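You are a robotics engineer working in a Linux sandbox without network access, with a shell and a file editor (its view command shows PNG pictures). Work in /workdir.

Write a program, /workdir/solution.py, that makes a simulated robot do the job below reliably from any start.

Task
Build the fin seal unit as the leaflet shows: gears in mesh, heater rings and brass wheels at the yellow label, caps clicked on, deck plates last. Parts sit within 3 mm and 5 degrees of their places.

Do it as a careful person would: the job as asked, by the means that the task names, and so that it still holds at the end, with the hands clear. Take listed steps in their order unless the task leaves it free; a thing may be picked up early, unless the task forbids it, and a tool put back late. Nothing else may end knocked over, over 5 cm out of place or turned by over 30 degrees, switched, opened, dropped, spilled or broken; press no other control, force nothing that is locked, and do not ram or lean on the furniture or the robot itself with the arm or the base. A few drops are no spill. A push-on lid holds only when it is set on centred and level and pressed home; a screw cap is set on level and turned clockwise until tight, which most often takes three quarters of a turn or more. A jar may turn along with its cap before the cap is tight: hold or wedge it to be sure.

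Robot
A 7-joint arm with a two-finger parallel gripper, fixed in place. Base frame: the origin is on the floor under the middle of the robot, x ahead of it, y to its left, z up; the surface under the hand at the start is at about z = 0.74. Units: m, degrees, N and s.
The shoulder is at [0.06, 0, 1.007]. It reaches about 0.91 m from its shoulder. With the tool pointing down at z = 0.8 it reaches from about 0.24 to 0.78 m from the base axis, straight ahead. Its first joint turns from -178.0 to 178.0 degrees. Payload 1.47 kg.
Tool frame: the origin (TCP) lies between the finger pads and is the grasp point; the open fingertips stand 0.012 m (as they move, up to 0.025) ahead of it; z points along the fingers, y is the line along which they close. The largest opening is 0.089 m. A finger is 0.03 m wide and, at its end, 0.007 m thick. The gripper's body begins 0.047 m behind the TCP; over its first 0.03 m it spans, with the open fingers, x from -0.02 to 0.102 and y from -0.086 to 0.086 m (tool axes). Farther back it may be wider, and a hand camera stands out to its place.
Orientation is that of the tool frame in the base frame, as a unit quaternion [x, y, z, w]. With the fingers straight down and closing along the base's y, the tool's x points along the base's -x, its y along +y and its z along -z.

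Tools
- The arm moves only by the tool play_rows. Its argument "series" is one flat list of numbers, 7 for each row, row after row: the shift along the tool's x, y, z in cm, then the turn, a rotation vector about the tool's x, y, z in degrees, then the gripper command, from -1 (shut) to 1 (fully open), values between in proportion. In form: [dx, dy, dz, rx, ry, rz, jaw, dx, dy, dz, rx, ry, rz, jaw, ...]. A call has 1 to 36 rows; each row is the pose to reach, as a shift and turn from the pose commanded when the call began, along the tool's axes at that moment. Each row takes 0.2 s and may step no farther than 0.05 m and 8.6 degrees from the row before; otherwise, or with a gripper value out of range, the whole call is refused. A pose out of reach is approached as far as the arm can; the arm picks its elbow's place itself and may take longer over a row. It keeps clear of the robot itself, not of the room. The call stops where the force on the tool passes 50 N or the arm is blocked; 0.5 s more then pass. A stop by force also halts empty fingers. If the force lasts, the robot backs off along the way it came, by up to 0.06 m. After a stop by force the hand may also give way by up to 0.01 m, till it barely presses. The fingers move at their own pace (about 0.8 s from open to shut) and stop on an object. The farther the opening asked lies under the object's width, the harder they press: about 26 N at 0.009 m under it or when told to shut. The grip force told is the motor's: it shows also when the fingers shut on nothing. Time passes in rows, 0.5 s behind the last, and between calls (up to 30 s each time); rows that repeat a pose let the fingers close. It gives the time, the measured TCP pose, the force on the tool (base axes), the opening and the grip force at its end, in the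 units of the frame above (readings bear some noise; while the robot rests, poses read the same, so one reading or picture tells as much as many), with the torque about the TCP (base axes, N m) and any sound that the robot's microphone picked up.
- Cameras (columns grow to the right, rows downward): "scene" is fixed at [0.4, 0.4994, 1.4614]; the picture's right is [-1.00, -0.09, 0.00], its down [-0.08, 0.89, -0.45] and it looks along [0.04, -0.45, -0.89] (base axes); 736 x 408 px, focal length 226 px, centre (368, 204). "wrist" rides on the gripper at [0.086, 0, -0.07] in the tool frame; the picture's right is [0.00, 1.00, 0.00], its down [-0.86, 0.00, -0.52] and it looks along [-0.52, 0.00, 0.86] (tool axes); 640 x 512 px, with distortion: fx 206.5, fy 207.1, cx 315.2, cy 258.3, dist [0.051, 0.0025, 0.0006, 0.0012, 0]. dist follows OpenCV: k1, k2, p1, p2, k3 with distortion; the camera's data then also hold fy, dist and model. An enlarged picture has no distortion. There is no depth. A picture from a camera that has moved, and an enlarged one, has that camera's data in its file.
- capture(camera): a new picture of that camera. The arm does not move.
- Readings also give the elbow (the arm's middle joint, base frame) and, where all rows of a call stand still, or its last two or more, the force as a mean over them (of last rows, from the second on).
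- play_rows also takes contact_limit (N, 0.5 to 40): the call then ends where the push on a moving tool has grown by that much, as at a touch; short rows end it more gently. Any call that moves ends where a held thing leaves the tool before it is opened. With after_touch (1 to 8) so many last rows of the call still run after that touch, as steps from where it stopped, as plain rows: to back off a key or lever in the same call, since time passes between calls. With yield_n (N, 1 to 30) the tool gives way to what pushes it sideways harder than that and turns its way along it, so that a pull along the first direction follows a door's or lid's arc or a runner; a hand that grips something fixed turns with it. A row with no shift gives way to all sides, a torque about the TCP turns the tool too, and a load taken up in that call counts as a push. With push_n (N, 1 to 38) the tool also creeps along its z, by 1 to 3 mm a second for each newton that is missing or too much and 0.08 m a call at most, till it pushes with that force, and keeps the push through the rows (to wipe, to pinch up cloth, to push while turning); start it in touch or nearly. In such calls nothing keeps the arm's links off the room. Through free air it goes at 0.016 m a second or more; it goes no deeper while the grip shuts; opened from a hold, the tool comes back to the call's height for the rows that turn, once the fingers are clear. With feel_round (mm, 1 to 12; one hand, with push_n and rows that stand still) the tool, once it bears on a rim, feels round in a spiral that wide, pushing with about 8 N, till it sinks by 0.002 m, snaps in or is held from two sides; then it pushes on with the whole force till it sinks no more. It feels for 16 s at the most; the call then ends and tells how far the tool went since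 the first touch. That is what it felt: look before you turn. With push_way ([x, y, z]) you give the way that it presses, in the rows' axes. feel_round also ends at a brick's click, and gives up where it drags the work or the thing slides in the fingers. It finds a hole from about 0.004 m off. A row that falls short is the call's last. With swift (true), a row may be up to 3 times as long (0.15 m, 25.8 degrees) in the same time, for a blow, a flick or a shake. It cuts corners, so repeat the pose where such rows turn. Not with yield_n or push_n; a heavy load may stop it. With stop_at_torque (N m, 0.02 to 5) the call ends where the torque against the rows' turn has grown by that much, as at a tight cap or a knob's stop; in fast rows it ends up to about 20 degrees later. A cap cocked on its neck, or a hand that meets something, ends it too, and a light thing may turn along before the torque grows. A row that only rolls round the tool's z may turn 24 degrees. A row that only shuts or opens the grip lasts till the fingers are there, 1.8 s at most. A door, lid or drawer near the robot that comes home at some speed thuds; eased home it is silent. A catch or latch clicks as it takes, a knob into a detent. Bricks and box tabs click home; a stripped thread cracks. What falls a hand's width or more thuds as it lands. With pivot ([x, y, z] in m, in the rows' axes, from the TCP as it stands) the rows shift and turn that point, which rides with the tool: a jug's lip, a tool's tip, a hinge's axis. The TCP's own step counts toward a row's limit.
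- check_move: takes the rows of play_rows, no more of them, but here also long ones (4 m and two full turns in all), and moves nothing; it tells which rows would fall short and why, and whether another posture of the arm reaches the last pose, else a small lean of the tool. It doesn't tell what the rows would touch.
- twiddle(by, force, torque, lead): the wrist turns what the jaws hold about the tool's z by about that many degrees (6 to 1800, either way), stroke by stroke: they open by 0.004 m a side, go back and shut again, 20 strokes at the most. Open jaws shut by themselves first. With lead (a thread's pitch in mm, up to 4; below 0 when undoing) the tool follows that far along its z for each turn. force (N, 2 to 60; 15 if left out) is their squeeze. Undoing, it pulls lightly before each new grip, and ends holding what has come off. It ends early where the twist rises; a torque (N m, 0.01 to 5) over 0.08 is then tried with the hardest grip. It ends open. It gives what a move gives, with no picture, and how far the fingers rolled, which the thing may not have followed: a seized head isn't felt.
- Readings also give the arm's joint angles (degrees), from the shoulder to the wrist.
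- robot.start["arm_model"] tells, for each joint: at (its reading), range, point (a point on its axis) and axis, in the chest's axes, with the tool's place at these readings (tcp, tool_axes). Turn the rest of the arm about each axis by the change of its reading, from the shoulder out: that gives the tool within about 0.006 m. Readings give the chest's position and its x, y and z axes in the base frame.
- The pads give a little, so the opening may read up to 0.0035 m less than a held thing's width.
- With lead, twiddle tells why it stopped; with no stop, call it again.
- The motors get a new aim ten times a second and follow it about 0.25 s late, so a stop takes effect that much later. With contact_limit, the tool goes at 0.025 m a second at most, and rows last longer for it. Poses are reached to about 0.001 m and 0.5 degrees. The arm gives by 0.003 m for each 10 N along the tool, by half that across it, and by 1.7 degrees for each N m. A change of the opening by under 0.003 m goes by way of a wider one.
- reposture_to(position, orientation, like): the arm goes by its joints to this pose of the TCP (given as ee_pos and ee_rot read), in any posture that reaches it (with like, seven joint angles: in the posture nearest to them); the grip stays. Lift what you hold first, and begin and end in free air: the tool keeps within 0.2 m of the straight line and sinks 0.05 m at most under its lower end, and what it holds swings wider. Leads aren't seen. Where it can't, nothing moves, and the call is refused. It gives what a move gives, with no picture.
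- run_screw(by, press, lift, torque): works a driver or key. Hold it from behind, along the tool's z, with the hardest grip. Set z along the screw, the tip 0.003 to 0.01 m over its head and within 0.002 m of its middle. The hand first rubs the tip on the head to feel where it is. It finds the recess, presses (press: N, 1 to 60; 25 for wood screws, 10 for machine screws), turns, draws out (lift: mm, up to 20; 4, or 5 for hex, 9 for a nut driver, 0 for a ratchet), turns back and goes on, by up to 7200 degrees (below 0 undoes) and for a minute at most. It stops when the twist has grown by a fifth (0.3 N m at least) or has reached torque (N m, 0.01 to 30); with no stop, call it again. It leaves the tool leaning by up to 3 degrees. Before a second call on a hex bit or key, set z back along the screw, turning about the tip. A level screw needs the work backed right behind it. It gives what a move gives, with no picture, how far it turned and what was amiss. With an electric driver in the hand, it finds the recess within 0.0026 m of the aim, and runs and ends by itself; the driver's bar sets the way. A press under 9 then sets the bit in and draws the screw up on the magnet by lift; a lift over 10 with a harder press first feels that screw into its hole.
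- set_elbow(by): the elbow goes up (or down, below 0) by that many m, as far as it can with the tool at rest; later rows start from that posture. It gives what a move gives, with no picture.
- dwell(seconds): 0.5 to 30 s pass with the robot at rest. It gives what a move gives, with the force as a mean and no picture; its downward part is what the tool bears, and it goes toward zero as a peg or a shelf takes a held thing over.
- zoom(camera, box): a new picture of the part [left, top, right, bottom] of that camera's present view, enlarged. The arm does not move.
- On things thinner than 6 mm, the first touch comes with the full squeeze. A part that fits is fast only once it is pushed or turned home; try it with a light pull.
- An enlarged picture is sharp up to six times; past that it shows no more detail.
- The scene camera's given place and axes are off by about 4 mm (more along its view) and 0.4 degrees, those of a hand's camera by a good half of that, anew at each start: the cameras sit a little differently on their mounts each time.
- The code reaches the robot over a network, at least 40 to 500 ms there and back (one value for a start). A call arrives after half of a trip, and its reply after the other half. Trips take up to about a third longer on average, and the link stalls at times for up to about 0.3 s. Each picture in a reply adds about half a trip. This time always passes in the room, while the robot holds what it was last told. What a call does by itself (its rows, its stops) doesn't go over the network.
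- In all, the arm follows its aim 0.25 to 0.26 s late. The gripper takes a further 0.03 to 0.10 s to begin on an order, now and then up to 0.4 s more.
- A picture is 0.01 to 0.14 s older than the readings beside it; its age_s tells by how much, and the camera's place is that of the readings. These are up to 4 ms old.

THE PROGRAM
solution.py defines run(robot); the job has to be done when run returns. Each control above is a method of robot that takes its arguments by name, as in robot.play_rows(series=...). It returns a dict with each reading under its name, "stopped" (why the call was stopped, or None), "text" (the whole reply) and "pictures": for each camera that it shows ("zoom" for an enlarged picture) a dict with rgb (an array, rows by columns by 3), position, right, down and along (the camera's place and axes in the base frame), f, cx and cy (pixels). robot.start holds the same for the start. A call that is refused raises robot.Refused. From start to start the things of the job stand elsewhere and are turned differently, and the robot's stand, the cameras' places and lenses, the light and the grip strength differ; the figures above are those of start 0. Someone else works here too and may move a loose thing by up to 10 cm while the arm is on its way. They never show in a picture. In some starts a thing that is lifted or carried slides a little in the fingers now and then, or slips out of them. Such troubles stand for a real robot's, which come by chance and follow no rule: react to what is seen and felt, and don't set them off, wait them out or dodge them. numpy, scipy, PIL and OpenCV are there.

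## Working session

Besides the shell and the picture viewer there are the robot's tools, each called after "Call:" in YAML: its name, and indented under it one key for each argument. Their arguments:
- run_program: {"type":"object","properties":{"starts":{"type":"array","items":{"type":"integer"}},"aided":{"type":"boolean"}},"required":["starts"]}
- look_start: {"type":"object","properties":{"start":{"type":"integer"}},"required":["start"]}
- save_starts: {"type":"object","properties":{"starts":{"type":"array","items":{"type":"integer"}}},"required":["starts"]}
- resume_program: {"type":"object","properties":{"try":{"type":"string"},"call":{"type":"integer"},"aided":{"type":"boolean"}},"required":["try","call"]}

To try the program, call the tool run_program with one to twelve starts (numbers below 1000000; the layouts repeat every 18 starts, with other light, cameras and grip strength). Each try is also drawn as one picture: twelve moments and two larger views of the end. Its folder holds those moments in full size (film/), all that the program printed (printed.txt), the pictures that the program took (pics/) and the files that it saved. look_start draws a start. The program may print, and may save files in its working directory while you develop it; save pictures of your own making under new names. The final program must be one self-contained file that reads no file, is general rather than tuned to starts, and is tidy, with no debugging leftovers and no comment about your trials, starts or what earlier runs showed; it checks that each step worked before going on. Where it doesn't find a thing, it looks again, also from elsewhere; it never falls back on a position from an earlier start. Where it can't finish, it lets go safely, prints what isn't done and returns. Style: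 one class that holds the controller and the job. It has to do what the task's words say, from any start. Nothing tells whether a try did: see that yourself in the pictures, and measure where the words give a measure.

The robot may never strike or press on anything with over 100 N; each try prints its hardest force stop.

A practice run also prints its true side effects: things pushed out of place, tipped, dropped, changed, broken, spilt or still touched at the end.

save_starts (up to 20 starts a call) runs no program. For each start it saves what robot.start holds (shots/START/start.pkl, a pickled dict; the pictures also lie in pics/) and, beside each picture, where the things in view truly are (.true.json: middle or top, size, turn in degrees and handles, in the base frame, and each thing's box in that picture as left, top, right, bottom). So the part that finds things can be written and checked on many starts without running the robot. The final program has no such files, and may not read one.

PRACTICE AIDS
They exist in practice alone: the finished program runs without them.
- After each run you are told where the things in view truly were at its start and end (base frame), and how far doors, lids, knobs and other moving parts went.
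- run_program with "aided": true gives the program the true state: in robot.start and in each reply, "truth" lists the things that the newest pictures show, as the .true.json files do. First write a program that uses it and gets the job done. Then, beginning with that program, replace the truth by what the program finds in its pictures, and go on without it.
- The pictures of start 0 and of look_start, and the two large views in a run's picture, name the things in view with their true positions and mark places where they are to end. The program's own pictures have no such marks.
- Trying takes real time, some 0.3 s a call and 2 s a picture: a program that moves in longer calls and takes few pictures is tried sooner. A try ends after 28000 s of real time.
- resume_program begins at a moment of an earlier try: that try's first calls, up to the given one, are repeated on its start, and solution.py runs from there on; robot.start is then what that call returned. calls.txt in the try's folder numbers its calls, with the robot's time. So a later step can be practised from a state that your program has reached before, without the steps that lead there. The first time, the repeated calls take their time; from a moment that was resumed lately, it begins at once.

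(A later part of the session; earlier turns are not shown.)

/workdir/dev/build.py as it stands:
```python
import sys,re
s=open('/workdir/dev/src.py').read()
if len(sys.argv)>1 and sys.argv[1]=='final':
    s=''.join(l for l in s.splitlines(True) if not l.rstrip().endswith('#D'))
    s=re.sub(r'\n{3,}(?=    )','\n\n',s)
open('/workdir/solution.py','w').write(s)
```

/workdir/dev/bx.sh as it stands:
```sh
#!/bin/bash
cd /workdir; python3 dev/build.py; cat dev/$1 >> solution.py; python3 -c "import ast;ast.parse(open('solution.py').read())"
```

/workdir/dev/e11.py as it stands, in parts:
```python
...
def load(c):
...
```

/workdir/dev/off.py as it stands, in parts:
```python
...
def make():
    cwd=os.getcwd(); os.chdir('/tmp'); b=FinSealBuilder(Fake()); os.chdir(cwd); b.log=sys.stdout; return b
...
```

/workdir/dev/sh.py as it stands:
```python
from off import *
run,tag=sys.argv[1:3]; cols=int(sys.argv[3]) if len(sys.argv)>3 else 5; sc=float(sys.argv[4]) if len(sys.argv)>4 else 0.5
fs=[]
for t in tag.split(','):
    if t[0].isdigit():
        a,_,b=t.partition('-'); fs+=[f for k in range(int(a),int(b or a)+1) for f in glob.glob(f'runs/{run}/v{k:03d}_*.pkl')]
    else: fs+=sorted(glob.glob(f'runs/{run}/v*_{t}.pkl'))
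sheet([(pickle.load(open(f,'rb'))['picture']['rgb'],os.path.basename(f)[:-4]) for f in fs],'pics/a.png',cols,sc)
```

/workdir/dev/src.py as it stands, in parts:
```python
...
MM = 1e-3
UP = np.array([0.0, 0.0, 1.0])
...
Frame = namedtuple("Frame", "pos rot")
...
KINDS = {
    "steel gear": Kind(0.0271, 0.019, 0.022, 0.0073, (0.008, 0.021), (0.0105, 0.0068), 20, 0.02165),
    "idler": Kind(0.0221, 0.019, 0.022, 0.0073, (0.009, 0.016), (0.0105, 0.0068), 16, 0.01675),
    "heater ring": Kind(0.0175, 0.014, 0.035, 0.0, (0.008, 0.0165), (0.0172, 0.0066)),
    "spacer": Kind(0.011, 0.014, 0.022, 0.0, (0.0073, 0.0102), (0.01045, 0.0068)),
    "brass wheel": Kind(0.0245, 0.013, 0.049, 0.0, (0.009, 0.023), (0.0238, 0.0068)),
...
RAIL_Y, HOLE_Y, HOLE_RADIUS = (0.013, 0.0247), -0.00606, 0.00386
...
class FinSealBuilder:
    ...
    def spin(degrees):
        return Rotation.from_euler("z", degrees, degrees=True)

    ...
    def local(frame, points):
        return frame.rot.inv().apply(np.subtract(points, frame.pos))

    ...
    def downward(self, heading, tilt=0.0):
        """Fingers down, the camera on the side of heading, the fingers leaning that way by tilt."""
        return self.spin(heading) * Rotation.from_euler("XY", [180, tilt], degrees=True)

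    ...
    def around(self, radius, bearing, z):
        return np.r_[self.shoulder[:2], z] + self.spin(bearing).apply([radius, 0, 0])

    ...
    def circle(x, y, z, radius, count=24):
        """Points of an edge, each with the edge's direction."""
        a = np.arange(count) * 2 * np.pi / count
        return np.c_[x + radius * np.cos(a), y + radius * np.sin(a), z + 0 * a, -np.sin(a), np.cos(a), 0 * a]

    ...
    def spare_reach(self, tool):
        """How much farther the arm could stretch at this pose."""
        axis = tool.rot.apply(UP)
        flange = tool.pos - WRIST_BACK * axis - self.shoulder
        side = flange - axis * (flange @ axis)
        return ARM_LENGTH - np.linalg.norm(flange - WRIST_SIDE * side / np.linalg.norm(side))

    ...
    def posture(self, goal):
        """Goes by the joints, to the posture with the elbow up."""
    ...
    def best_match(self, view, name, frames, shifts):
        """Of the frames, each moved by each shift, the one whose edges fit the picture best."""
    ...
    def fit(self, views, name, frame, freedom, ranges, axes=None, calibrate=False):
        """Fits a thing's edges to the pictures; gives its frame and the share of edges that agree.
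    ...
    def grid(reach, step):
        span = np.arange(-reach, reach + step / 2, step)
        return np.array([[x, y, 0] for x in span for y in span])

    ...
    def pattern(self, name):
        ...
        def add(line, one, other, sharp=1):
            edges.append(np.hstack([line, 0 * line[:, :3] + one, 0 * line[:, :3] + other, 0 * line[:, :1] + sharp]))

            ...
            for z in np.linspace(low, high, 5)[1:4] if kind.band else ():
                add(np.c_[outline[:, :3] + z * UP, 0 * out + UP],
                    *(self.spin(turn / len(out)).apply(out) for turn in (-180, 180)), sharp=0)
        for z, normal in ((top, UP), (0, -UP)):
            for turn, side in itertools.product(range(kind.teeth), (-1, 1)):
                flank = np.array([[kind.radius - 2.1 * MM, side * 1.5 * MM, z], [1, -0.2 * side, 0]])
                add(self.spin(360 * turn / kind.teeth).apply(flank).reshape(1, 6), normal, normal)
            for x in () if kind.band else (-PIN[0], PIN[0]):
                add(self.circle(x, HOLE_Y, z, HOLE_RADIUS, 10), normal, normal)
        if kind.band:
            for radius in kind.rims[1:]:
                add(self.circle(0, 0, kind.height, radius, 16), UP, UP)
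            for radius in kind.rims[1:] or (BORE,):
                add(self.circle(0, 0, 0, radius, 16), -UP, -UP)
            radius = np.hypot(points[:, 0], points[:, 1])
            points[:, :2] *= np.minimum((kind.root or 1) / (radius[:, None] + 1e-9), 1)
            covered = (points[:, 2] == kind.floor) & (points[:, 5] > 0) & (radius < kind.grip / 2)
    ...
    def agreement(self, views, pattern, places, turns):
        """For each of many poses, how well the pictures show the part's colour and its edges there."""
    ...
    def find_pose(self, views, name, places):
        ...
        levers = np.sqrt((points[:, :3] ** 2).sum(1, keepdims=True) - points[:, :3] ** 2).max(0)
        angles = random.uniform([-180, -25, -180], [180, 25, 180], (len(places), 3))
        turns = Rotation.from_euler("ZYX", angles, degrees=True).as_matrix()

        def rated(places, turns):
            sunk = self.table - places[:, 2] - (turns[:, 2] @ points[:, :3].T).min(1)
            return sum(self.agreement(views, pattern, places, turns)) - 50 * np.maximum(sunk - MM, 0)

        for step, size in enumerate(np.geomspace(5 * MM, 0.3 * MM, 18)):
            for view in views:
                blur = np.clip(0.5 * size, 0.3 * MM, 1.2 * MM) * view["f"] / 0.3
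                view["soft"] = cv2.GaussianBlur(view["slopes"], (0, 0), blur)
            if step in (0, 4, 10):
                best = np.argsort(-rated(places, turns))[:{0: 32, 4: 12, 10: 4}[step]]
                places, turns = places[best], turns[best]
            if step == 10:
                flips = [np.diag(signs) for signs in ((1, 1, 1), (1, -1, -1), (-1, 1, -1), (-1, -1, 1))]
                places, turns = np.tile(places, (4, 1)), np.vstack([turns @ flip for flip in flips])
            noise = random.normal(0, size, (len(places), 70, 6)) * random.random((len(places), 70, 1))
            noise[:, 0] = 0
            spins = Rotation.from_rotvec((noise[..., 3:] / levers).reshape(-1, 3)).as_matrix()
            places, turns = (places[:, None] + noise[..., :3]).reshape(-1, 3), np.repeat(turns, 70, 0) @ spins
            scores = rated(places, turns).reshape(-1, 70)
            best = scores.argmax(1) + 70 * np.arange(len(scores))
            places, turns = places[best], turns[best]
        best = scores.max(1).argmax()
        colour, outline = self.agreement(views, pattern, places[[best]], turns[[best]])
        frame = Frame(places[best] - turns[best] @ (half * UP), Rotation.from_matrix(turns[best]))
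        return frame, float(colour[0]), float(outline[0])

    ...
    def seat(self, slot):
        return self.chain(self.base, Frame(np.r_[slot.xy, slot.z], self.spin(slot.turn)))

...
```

View /workdir/pics/a.png

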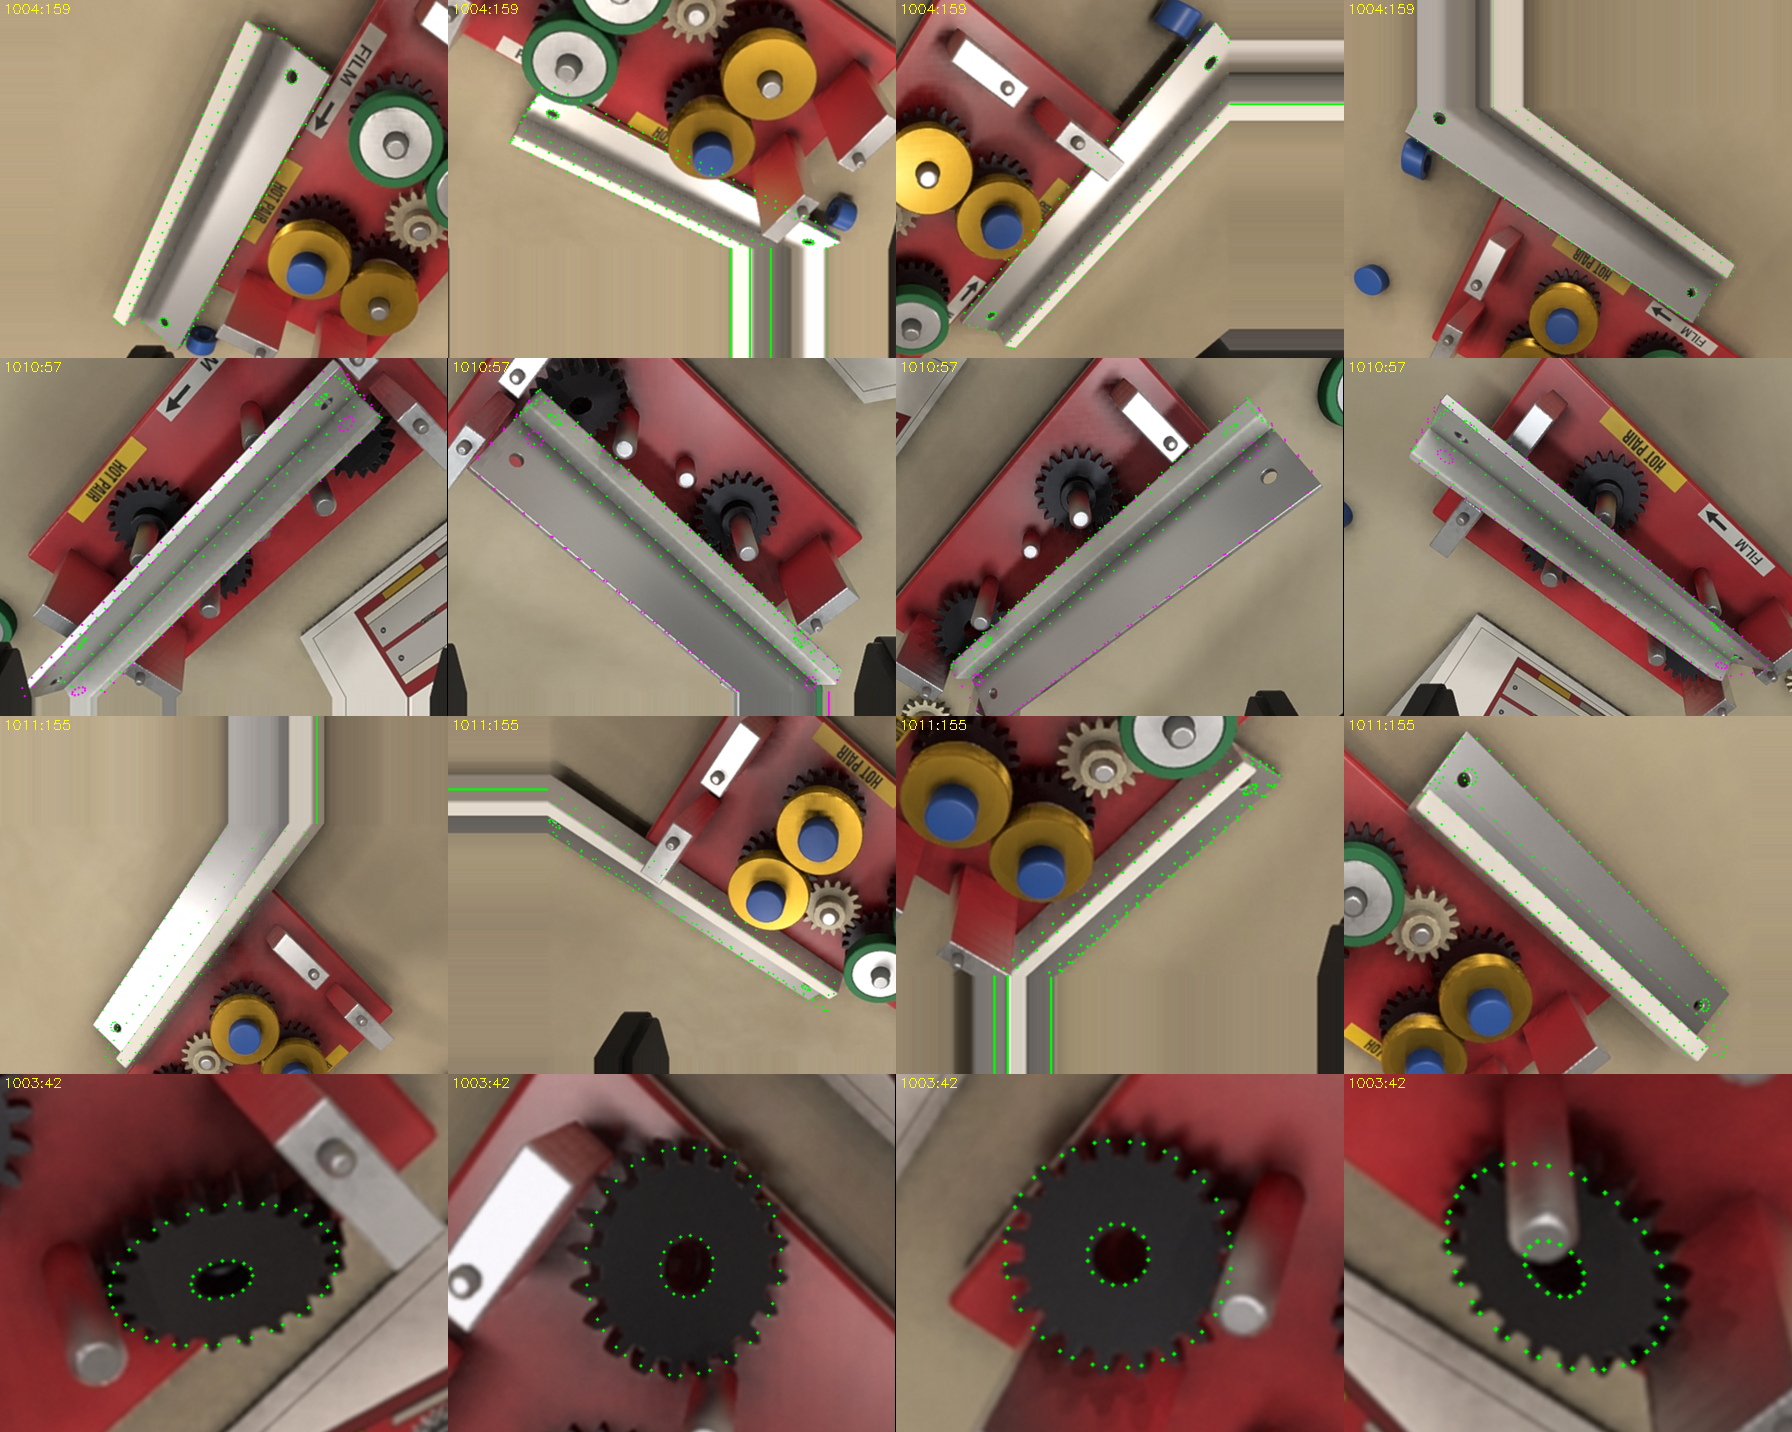

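```bash
cd /workdir; python3 - <<'E'
s=open('dev/src.py').read()
a=s.index("        for step, size in enumerate(np.geomspace"); b=s.index("        best = scores.max(1).argmax()")
s=s[:a]+'''        def bettered(places, turns, count, largest, smallest):
            for step, size in enumerate(np.geomspace(largest, smallest, 6)):
                for view in views:
                    blur = np.clip(0.5 * size, 0.3 * MM, 1.2 * MM) * view["f"] / 0.3
                    view["soft"] = cv2.GaussianBlur(view["slopes"], (0, 0), blur)
                if step == 0:
                    best = np.argsort(-rated(places, turns))[:count]
                    places, turns = places[best], turns[best]
                noise = random.normal(0, size, (count, 60, 6)) * random.random((count, 60, 1))
                noise[:, 0] = 0
                spins = Rotation.from_rotvec((noise[..., 3:] / levers).reshape(-1, 3)).as_matrix()
                places, turns = (places[:, None] + noise[..., :3]).reshape(-1, 3), np.repeat(turns, 60, 0) @ spins
                best = rated(places, turns).reshape(count, 60).argmax(1) + 60 * np.arange(count)
                places, turns = places[best], turns[best]
            order = np.argsort(-rated(places, turns))
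            return places[order], turns[order]

        places, turns = bettered(places, turns, 24, 6 * MM, 2 * MM)
        rolls = np.c_[180 * random.integers(2, size=4000), random.uniform(-180, 180, 4000)]
        rolled = bettered(places[0] + random.normal(0, KINDS[name].height / 3, (4000, 3)),
                          turns[0] @ Rotation.from_euler("ZX", rolls, degrees=True).as_matrix(), 24, 4 * MM, 1.5 * MM)
        places, turns = np.vstack([places[:4], rolled[0][:8]]), np.vstack([turns[:4], rolled[1][:8]])
        places, turns = bettered(np.vstack([places, places]), np.vstack([turns, turns * [1, -1, -1]]), 24, 3 * MM, MM)
        places, turns = bettered(places, turns, 6, MM, 0.25 * MM)
'''+s[b:]
s=s.replace('''        best = scores.max(1).argmax()
        colour, outline = self.agreement(views, pattern, places[[best]], turns[[best]])
        frame = Frame(places[best] - turns[best] @ (half * UP), Rotation.from_matrix(turns[best]))
''','''        colour, outline = self.agreement(views, pattern, places[:1], turns[:1])
        frame = Frame(places[0] - turns[0] @ (half * UP), Rotation.from_matrix(turns[0]))
''')
s=s.replace("add(self.circle(x, HOLE_Y, z, HOLE_RADIUS, 10), normal, normal)","add(self.circle(x, HOLE_Y, z, HOLE_RADIUS, 20), normal, normal)")
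s=s.replace("""            return sum(self.agreement(views, pattern, places, turns)) - 50 * np.maximum(sunk - MM, 0)""","""            colour, outline = self.agreement(views, pattern, places, turns)
            return 0.6 * colour + outline - 50 * np.maximum(sunk - MM, 0)""")
open('dev/src.py','w').write(s)
E
OMP_NUM_THREADS=1 timeout 575 python3 dev/e11.py _unit_,_table_ 2>&1 | cut -c1-200
```

```text
1000:95 U green  4s [c0.42 o0.66 v0.47 z8 t5/180 e1.4]
1000:106 T cap 4s [c0.53 o0.65 v0.79 z8 t179/180 e0.3]
1000:115 T deck p 10s [c0.97 o0.70 v0.96 z11 t0/0 e0.8]
1000:123 U cap 4s [c0.55 o0.66 v0.84 z71 t1]
1000:134 T cap 5s [c0.48 o0.67 v0.73 z8 t178]
1000:142 T green  6s [c0.52 o0.74 v0.49 z8 t179/0 e1.2]
1001:25 U steel  14s [c0.63 o0.47 v0.80 z27 t177/180 e1.3] [c0.42 o0.19 v0.56 z10 t4/0 e1.1]
1001:34 T deck p 12s [c0.95 o0.65 v0.95 z11 t0/0 e0.5]
1001:45 T cap 16s [c0.61 o0.65 v0.86 z8 t1] [c0.63 o0.67 v0.30 z8 t2]
1001:53 U heater 5s [c0.20 o0.49 v0.50 z36 t91/90 e0.5]
1001:67 T spacer 31s [c0.85 o0.40 v1.00 z11 t95] [c0.85 o0.56 v0.99 z12 t168] [c0.93 o0.24 v0.94 z12 t116] [c0.55 o0.27 v0.83 z11 t103]
1001:75 T brass  22s [c0.83 o0.71 v0.86 z8 t179/0 e1.4] [c0.84 o0.67 v0.60 z9 t177/0 e1.7] [c-0.28 o0.37 v0.58 z9 t8]
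1002:116 T deck p 53s [c0.97 o0.66 v0.95 z11 t0/0 e1.0] [c0.22 o0.13 v0.95 z11 t1] [c0.01 o0.16 v0.34 z78 t50]
1002:127 T cap 8s [c0.44 o0.55 v0.79 z11 t87]
1002:135 U green  12s [c0.80 o0.68 v0.62 z19 t156/22 e1.6] [c0.48 o0.72 v0.50 z8 t4/180 e1.8]
1002:143 T cap 14s [c0.52 o0.67 v0.76 z8 t179] [c0.28 o0.24 v0.67 z12 t90]
1002:151 T cap 8s [c0.47 o0.68 v0.74 z8 t0]
1003:42 U steel  8s [c0.60 o0.44 v0.79 z31 t151/153 e0.6]
1003:50 T green  1s 
1003:61 T cap 8s [c0.48 o0.66 v0.74 z7 t2]
1003:72 U cap 17s [c0.49 o0.62 v0.82 z27 t1] [c0.48 o0.52 v0.37 z7 t2]
1003:83 T cap 7s [c0.47 o0.51 v0.80 z11 t91]
1003:91 T green  6s [c0.53 o0.73 v0.48 z8 t178/0 e1.6]
1003:108 T cap 17s [c0.60 o0.66 v0.85 z7 t2] [c0.49 o0.66 v0.73 z7 t3]
1004:133 U cap 6s [c0.44 o0.55 v0.36 z12 t98]
1004:141 T cap 7s [c0.56 o0.64 v0.84 z8 t2]
1004:150 T deck p 16s [c1.02 o0.67 v0.96 z10 t2/0 e0.7]
1004:159 U deck p 15s [c0.77 o0.54 v0.87 z19 t23/23 e1.4]
1004:167 T cap 5s [c0.65 o0.67 v0.87 z8 t178]
1005:107 U green  1s 
1005:115 T cap 5s [c0.47 o0.66 v0.77 z8 t180]
1005:126 T cap 8s [c0.49 o0.54 v0.81 z12 t85/85 e0.2] [c0.51 o0.68 v0.80 z8 t2/0 e0.8]
1005:134 U cap 4s [c0.38 o0.66 v0.70 z8 t178]
1005:143 T deck p 9s [c0.98 o0.70 v0.97 z11 t1/0 e0.2]
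1005:152 T deck p 17s [c0.92 o0.64 v0.97 z11 t1/0 e0.3] [c1.04 o0.38 v0.92 z16 t7/158 e10.3]
1006:37 U steel  4s [c0.68 o0.37 v0.78 z28 t2/0 e0.9]
1006:46 T deck p 9s [c0.94 o0.66 v0.95 z11 t0/0 e0.4]
1006:54 T spacer 14s [c0.43 o0.62 v0.76 z9 t6/0 e1.7] [c0.76 o0.53 v0.58 z29 t11] [c0.50 o0.24 v0.43 z13 t107] [c-0.00 o0.54 v0.35 z29 t7]
1006:62 U brass  4s [c0.82 o0.66 v0.86 z8 t2/0 e2.2]
1006:70 T cap 4s [c0.55 o0.62 v0.82 z8 t0]
1006:78 T idler 10s [c0.26 o0.60 v0.61 z12 t0/0 e1.8] [c0.27 o0.11 v0.52 z18 t59] [c0.41 o0.10 v0.41 z13 t119]
1006:87 T deck p 26s [c0.83 o0.67 v0.96 z11 t0/0 e0.5] [c0.93 o0.66 v0.96 z11 t1/0 e0.3] [c-0.05 o0.21 v0.40 z60 t87]
1008:50 U steel  4s [c0.51 o0.40 v0.73 z41 t36/35 e0.8]
1008:58 T spacer 4s [c0.65 o0.13 v0.33 z85 t76]
1008:66 T idler 13s [c0.26 o0.66 v0.62 z11 t2/0 e1.7] [c0.15 o0.22 v0.56 z16 t89] [c0.07 o0.13 v0.38 z28 t61] [c-0.09 o0.20 v0.37 z21 t121]
1008:74 U brass  7s [c0.77 o0.59 v0.85 z46 t152/155 e1.4] [c0.04 o0.13 v0.30 z64 t87]
1008:82 T cap 8s [c0.68 o0.68 v0.88 z7 t1] [c0.55 o0.69 v0.80 z8 t178]
1008:90 T cap 7s [c0.50 o0.45 v0.84 z11 t90] [c0.54 o0.68 v0.80 z8 t178]
1008:98 T green  4s [c0.55 o0.75 v0.50 z8 t1/180 e1.3]
1009:80 U spacer 12s [c0.60 o0.39 v0.82 z11 t82/90 e2.3] [c0.14 o0.36 v0.42 z15 t88] [c0.09 o0.37 v0.37 z10 t90]
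1009:88 T green  7s [c0.51 o0.73 v0.48 z8 t1/0 e1.5] [c0.53 o0.74 v0.46 z8 t178/0 e1.2]
1009:99 T cap 7s [c0.57 o0.63 v0.85 z7 t2] [c0.44 o0.56 v0.81 z11 t100]
1009:107 U green  4s [c0.47 o0.68 v0.51 z26 t175/176 e1.1]
1009:115 T brass  6s [c0.84 o0.71 v0.87 z8 t179/0 e1.4]
1009:126 T cap 5s [c0.21 o0.48 v0.63 z10 t91]
1010:36 U steel  5s [c0.66 o0.47 v0.78 z32 t143/145 e0.6]
1010:44 T brass  12s [c0.86 o0.68 v0.86 z8 t180/0 e1.7] [c-0.27 o0.39 v0.58 z10 t170]
1010:57 U deck p 36s [c0.61 o0.46 v0.80 z53 t71] [c0.17 o0.40 v0.41 z80 t75/51 e8.7]
1010:65 T brass  7s [c0.84 o0.66 v0.84 z8 t2/0 e1.7]
1010:76 T spacer 30s [c0.27 o0.51 v0.78 z8 t8/0 e0.7] [c0.41 o0.66 v0.72 z8 t1/180 e1.4] [c0.61 o0.27 v0.49 z92 t77] [c0.62 o0.26 v0.48 z60 t77]
1011:129 U cap 8s [c0.26 o0.39 v0.68 z25 t174]
1011:138 T deck p 18s [c1.02 o0.67 v0.97 z10 t1/0 e0.8]
1011:146 T cap 9s [c0.54 o0.64 v0.82 z8 t179]
1011:155 U deck p 17s [c0.72 o0.45 v0.87 z19 t21/21 e1.0]
```

```bash
cd /workdir; cat > dev/exp_reach.py <<'E'


class Exp(FinSealBuilder):
    def build(self):
        import json
        print(self.robot.start["arm_model"]["range"])
        shown = 0
        out = {}
        for turn in (0, 45, 90, 135, 160):
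            goal = Frame(self.around(0.5, -30, 1.05), self.downward(-30 + turn))
            self.posture(goal)
            for tilt in (-40, -25, 30, 45, 60):
                line = ""
                for r in np.arange(0.35, 0.86, 0.05):
                    series = []
                    for z in (0.88, 0.76):
                        p = Frame(self.around(r, -30, z), self.downward(-30 + turn, tilt))
                        series += [*100 * self.local(self.aim, p.pos), *(self.aim.rot.inv() * p.rot).as_rotvec(degrees=True), 1]
                    rep = self.robot.check_move(series=[float(x) for x in series])
                    out[f"{turn},{tilt},{r:.2f}"] = (rep["text"], round(1000 * self.spare_reach(p)))
                    if shown < 1:
                        print({k: str(v)[:200] for k, v in rep.items()}); shown += 1
        json.dump(out, open("reach.json", "w"))


def run(robot):
    Exp(robot).build()
E
dev/bx.sh exp_reach.py
```

```text
(no output)
```

Call:
run_program:
  starts: [0]

```text
start 0: the program ran to its end; ended at 33 s after 280 calls; force stops 0; side effects: none; picture: runs/015_start0/film.png
truly, at the start (base frame, m): fin seal base middle [0.611, 0.106, 0.783], turned 92.0 degrees; steel gear middle [0.435, 0.3, 0.749], turned -90.0 degrees; plain spacer middle [0.514, 0.64, 0.747], turned -48.0 degrees; green pulling wheel middle [0.508, -0.161, 0.746], turned 45.0 degrees; steel gear middle [0.36, 0.308, 0.749], turned 96.0 degrees; plain spacer middle [0.378, 0.385, 0.747], turned 127.0 degrees; green pulling wheel middle [0.484, -0.077, 0.746], turned 20.0 degrees; steel gear middle [0.552, 0.301, 0.749], turned 168.0 degrees; heater ring middle [0.531, -0.416, 0.747], turned 105.0 degrees; brass sealing wheel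 middle [0.4, -0.195, 0.746], turned 85.0 degrees; steel gear middle [0.538, 0.409, 0.749], turned -45.0 degrees; heater ring middle [0.601, -0.184, 0.747], turned 82.0 degrees; brass sealing wheel middle [0.603, -0.112, 0.746], turned 139.0 degrees; nylon idler gear middle [0.69, 0.287, 0.749], turned -78.0 degrees; deck plate middle [0.393, 0.115, 0.75], turned -81.0 degrees; deck plate middle [0.476, 0.1, 0.75], turned -90.0 degrees
truly, at the end (base frame, m): fin seal base middle [0.611, 0.106, 0.783], turned 92.0 degrees; steel gear middle [0.435, 0.3, 0.749], turned -90.0 degrees; plain spacer middle [0.514, 0.64, 0.747], turned -48.0 degrees; green pulling wheel middle [0.508, -0.161, 0.746], turned 45.0 degrees; steel gear middle [0.36, 0.308, 0.749], turned 96.0 degrees; plain spacer middle [0.378, 0.385, 0.747], turned 127.0 degrees; green pulling wheel middle [0.484, -0.077, 0.746], turned 20.0 degrees; steel gear middle [0.552, 0.301, 0.749], turned 168.0 degrees; heater ring middle [0.531, -0.416, 0.747], turned 105.0 degrees; brass sealing wheel middle [0.4, -0.195, 0.746], turned 85.0 degrees; steel gear middle [0.538, 0.409, 0.749], turned -45.0 degrees; heater ring middle [0.601, -0.184, 0.747], turned 82.0 degrees; brass sealing wheel middle [0.603, -0.112, 0.746], turned 139.0 degrees; nylon idler gear middle [0.69, 0.287, 0.749], turned -78.0 degrees; deck plate middle [0.393, 0.115, 0.75], turned -81.0 degrees; deck plate middle [0.476, 0.1, 0.75], turned -90.0 degrees
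[[-175.0, 175.0], [-116.0, 118.0], [-175.0, 175.0], [-3.0, 181.0], [-175.0, 175.0], [-95.0, 178.0], [-175.0, 175.0]]
{'stopped': 'None', 'text': 'every row is in reach', 'every row is in reach': '', 'pictures': '{}'}
```

```bash
cd /workdir; python3 - <<'E'
import json,numpy as np
o=json.load(open('runs/015_start0/reach.json')); ex=set()
for turn in (0,45,90,135,160):
    for tilt in (-40,-25,30,45,60):
        l=''
        for r in np.arange(0.35,0.86,0.05):
            t,sp=o[f"{turn},{tilt},{r:.2f}"]; ok=t.startswith('every')
            l+=('.' if ok and sp>0 else 'o' if ok else '-' if sp<=0 else 'X')
            if not ok and sp>0: ex.add((turn,tilt,round(r,2),t[:230]))
        print(turn,tilt,l,end='   ')
    print()
for e in list(ex)[:4]: print(e)
E
```

```text
0 -40 ....-------   0 -25 ......-----   0 30 ..........-   0 45 ...........   0 60 X..........   
45 -40 .....------   45 -25 ......-----   45 30 .........o-   45 45 ..........-   45 60 ..........-   
90 -40 .......o---   90 -25 ........---   90 30 ........---   90 45 .......o---   90 60 .......----   
135 -40 ..........-   135 -25 .........--   135 30 ......-----   135 45 .....------   135 60 ....-------   
160 -40 ..........o   160 -25 ..........-   160 30 .....------   160 45 ....-------   160 60 ...--------   
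(0, 60, np.float64(0.35), 'would fall short: row 2 (row 2: joint 5 at its end (1 is at the shoulder); short by 0.058 m and 0.0 degrees; another posture of the arm reaches the last pose)')
```

```bash
cd /workdir; cat > dev/e13.py <<'E'
from off import *
import collections
b=make(); R=collections.defaultdict(list)
for f in sorted(glob.glob('runs/012_start[34][6938]/v*_install.pkl')+glob.glob('runs/012_start41/v*_install.pkl')):
    v=view(b,f); slot=b.done[-1]; seat=b.seat(slot); k=KINDS[slot.name]
    turns=np.arange(9)*40/k.teeth if k.teeth else [0]
    fr=b.best_match(v,slot.name,[Frame(seat.pos,b.spin(t)*seat.rot) for t in turns],b.grid(MM,.5*MM))
    fr,sh=b.fit([v],slot.name,fr,(.5*MM,.5*MM,MM,0,0,3.0*bool(k.teeth)+.5*(not k.band)),(MM,.7*MM,.5*MM))
    # same test with the seat wrong: the place one layer up / absent
    R[slot.name].append((round(sh,2),*np.round((fr.pos-seat.pos)*1000,1)))
for n,r in R.items(): r=np.array(r); print(n,len(r),'share',np.sort(r[:,0])[:5],np.median(r[:,0]),'xy',np.abs(r[:,1:3]).max(),'z',r[:,3].min(),r[:,3].max())
E
python3 dev/e13.py; python3 dev/sh.py 012_start39 install 7 0.42
```

```text
steel gear 24 share [0.73 0.74 0.74 0.74 0.75] 0.77 xy 0.8 z -0.4 0.8
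idler 6 share [0.88 0.88 0.89 0.9  0.9 ] 0.895 xy 0.5 z 0.9 1.9
heater ring 12 share [0.78 0.78 0.79 0.81 0.81] 0.825 xy 0.9 z 0.2 1.7
spacer 12 share [0.6  0.71 0.74 0.75 0.77] 0.805 xy 0.7 z -0.5 1.0
brass wheel 12 share [0.8  0.82 0.83 0.83 0.83] 0.845 xy 0.5 z 0.3 1.5
green wheel 12 share [0.81 0.83 0.84 0.85 0.86] 0.86 xy 1.1 z 0.8 2.1
cap 24 share [0.69 0.71 0.76 0.76 0.76] 0.835 xy 0.9 z -0.5 1.4
deck plate 12 share [0.82 0.82 0.84 0.85 0.87] 0.88 xy 0.7 z -0.2 1.3
```

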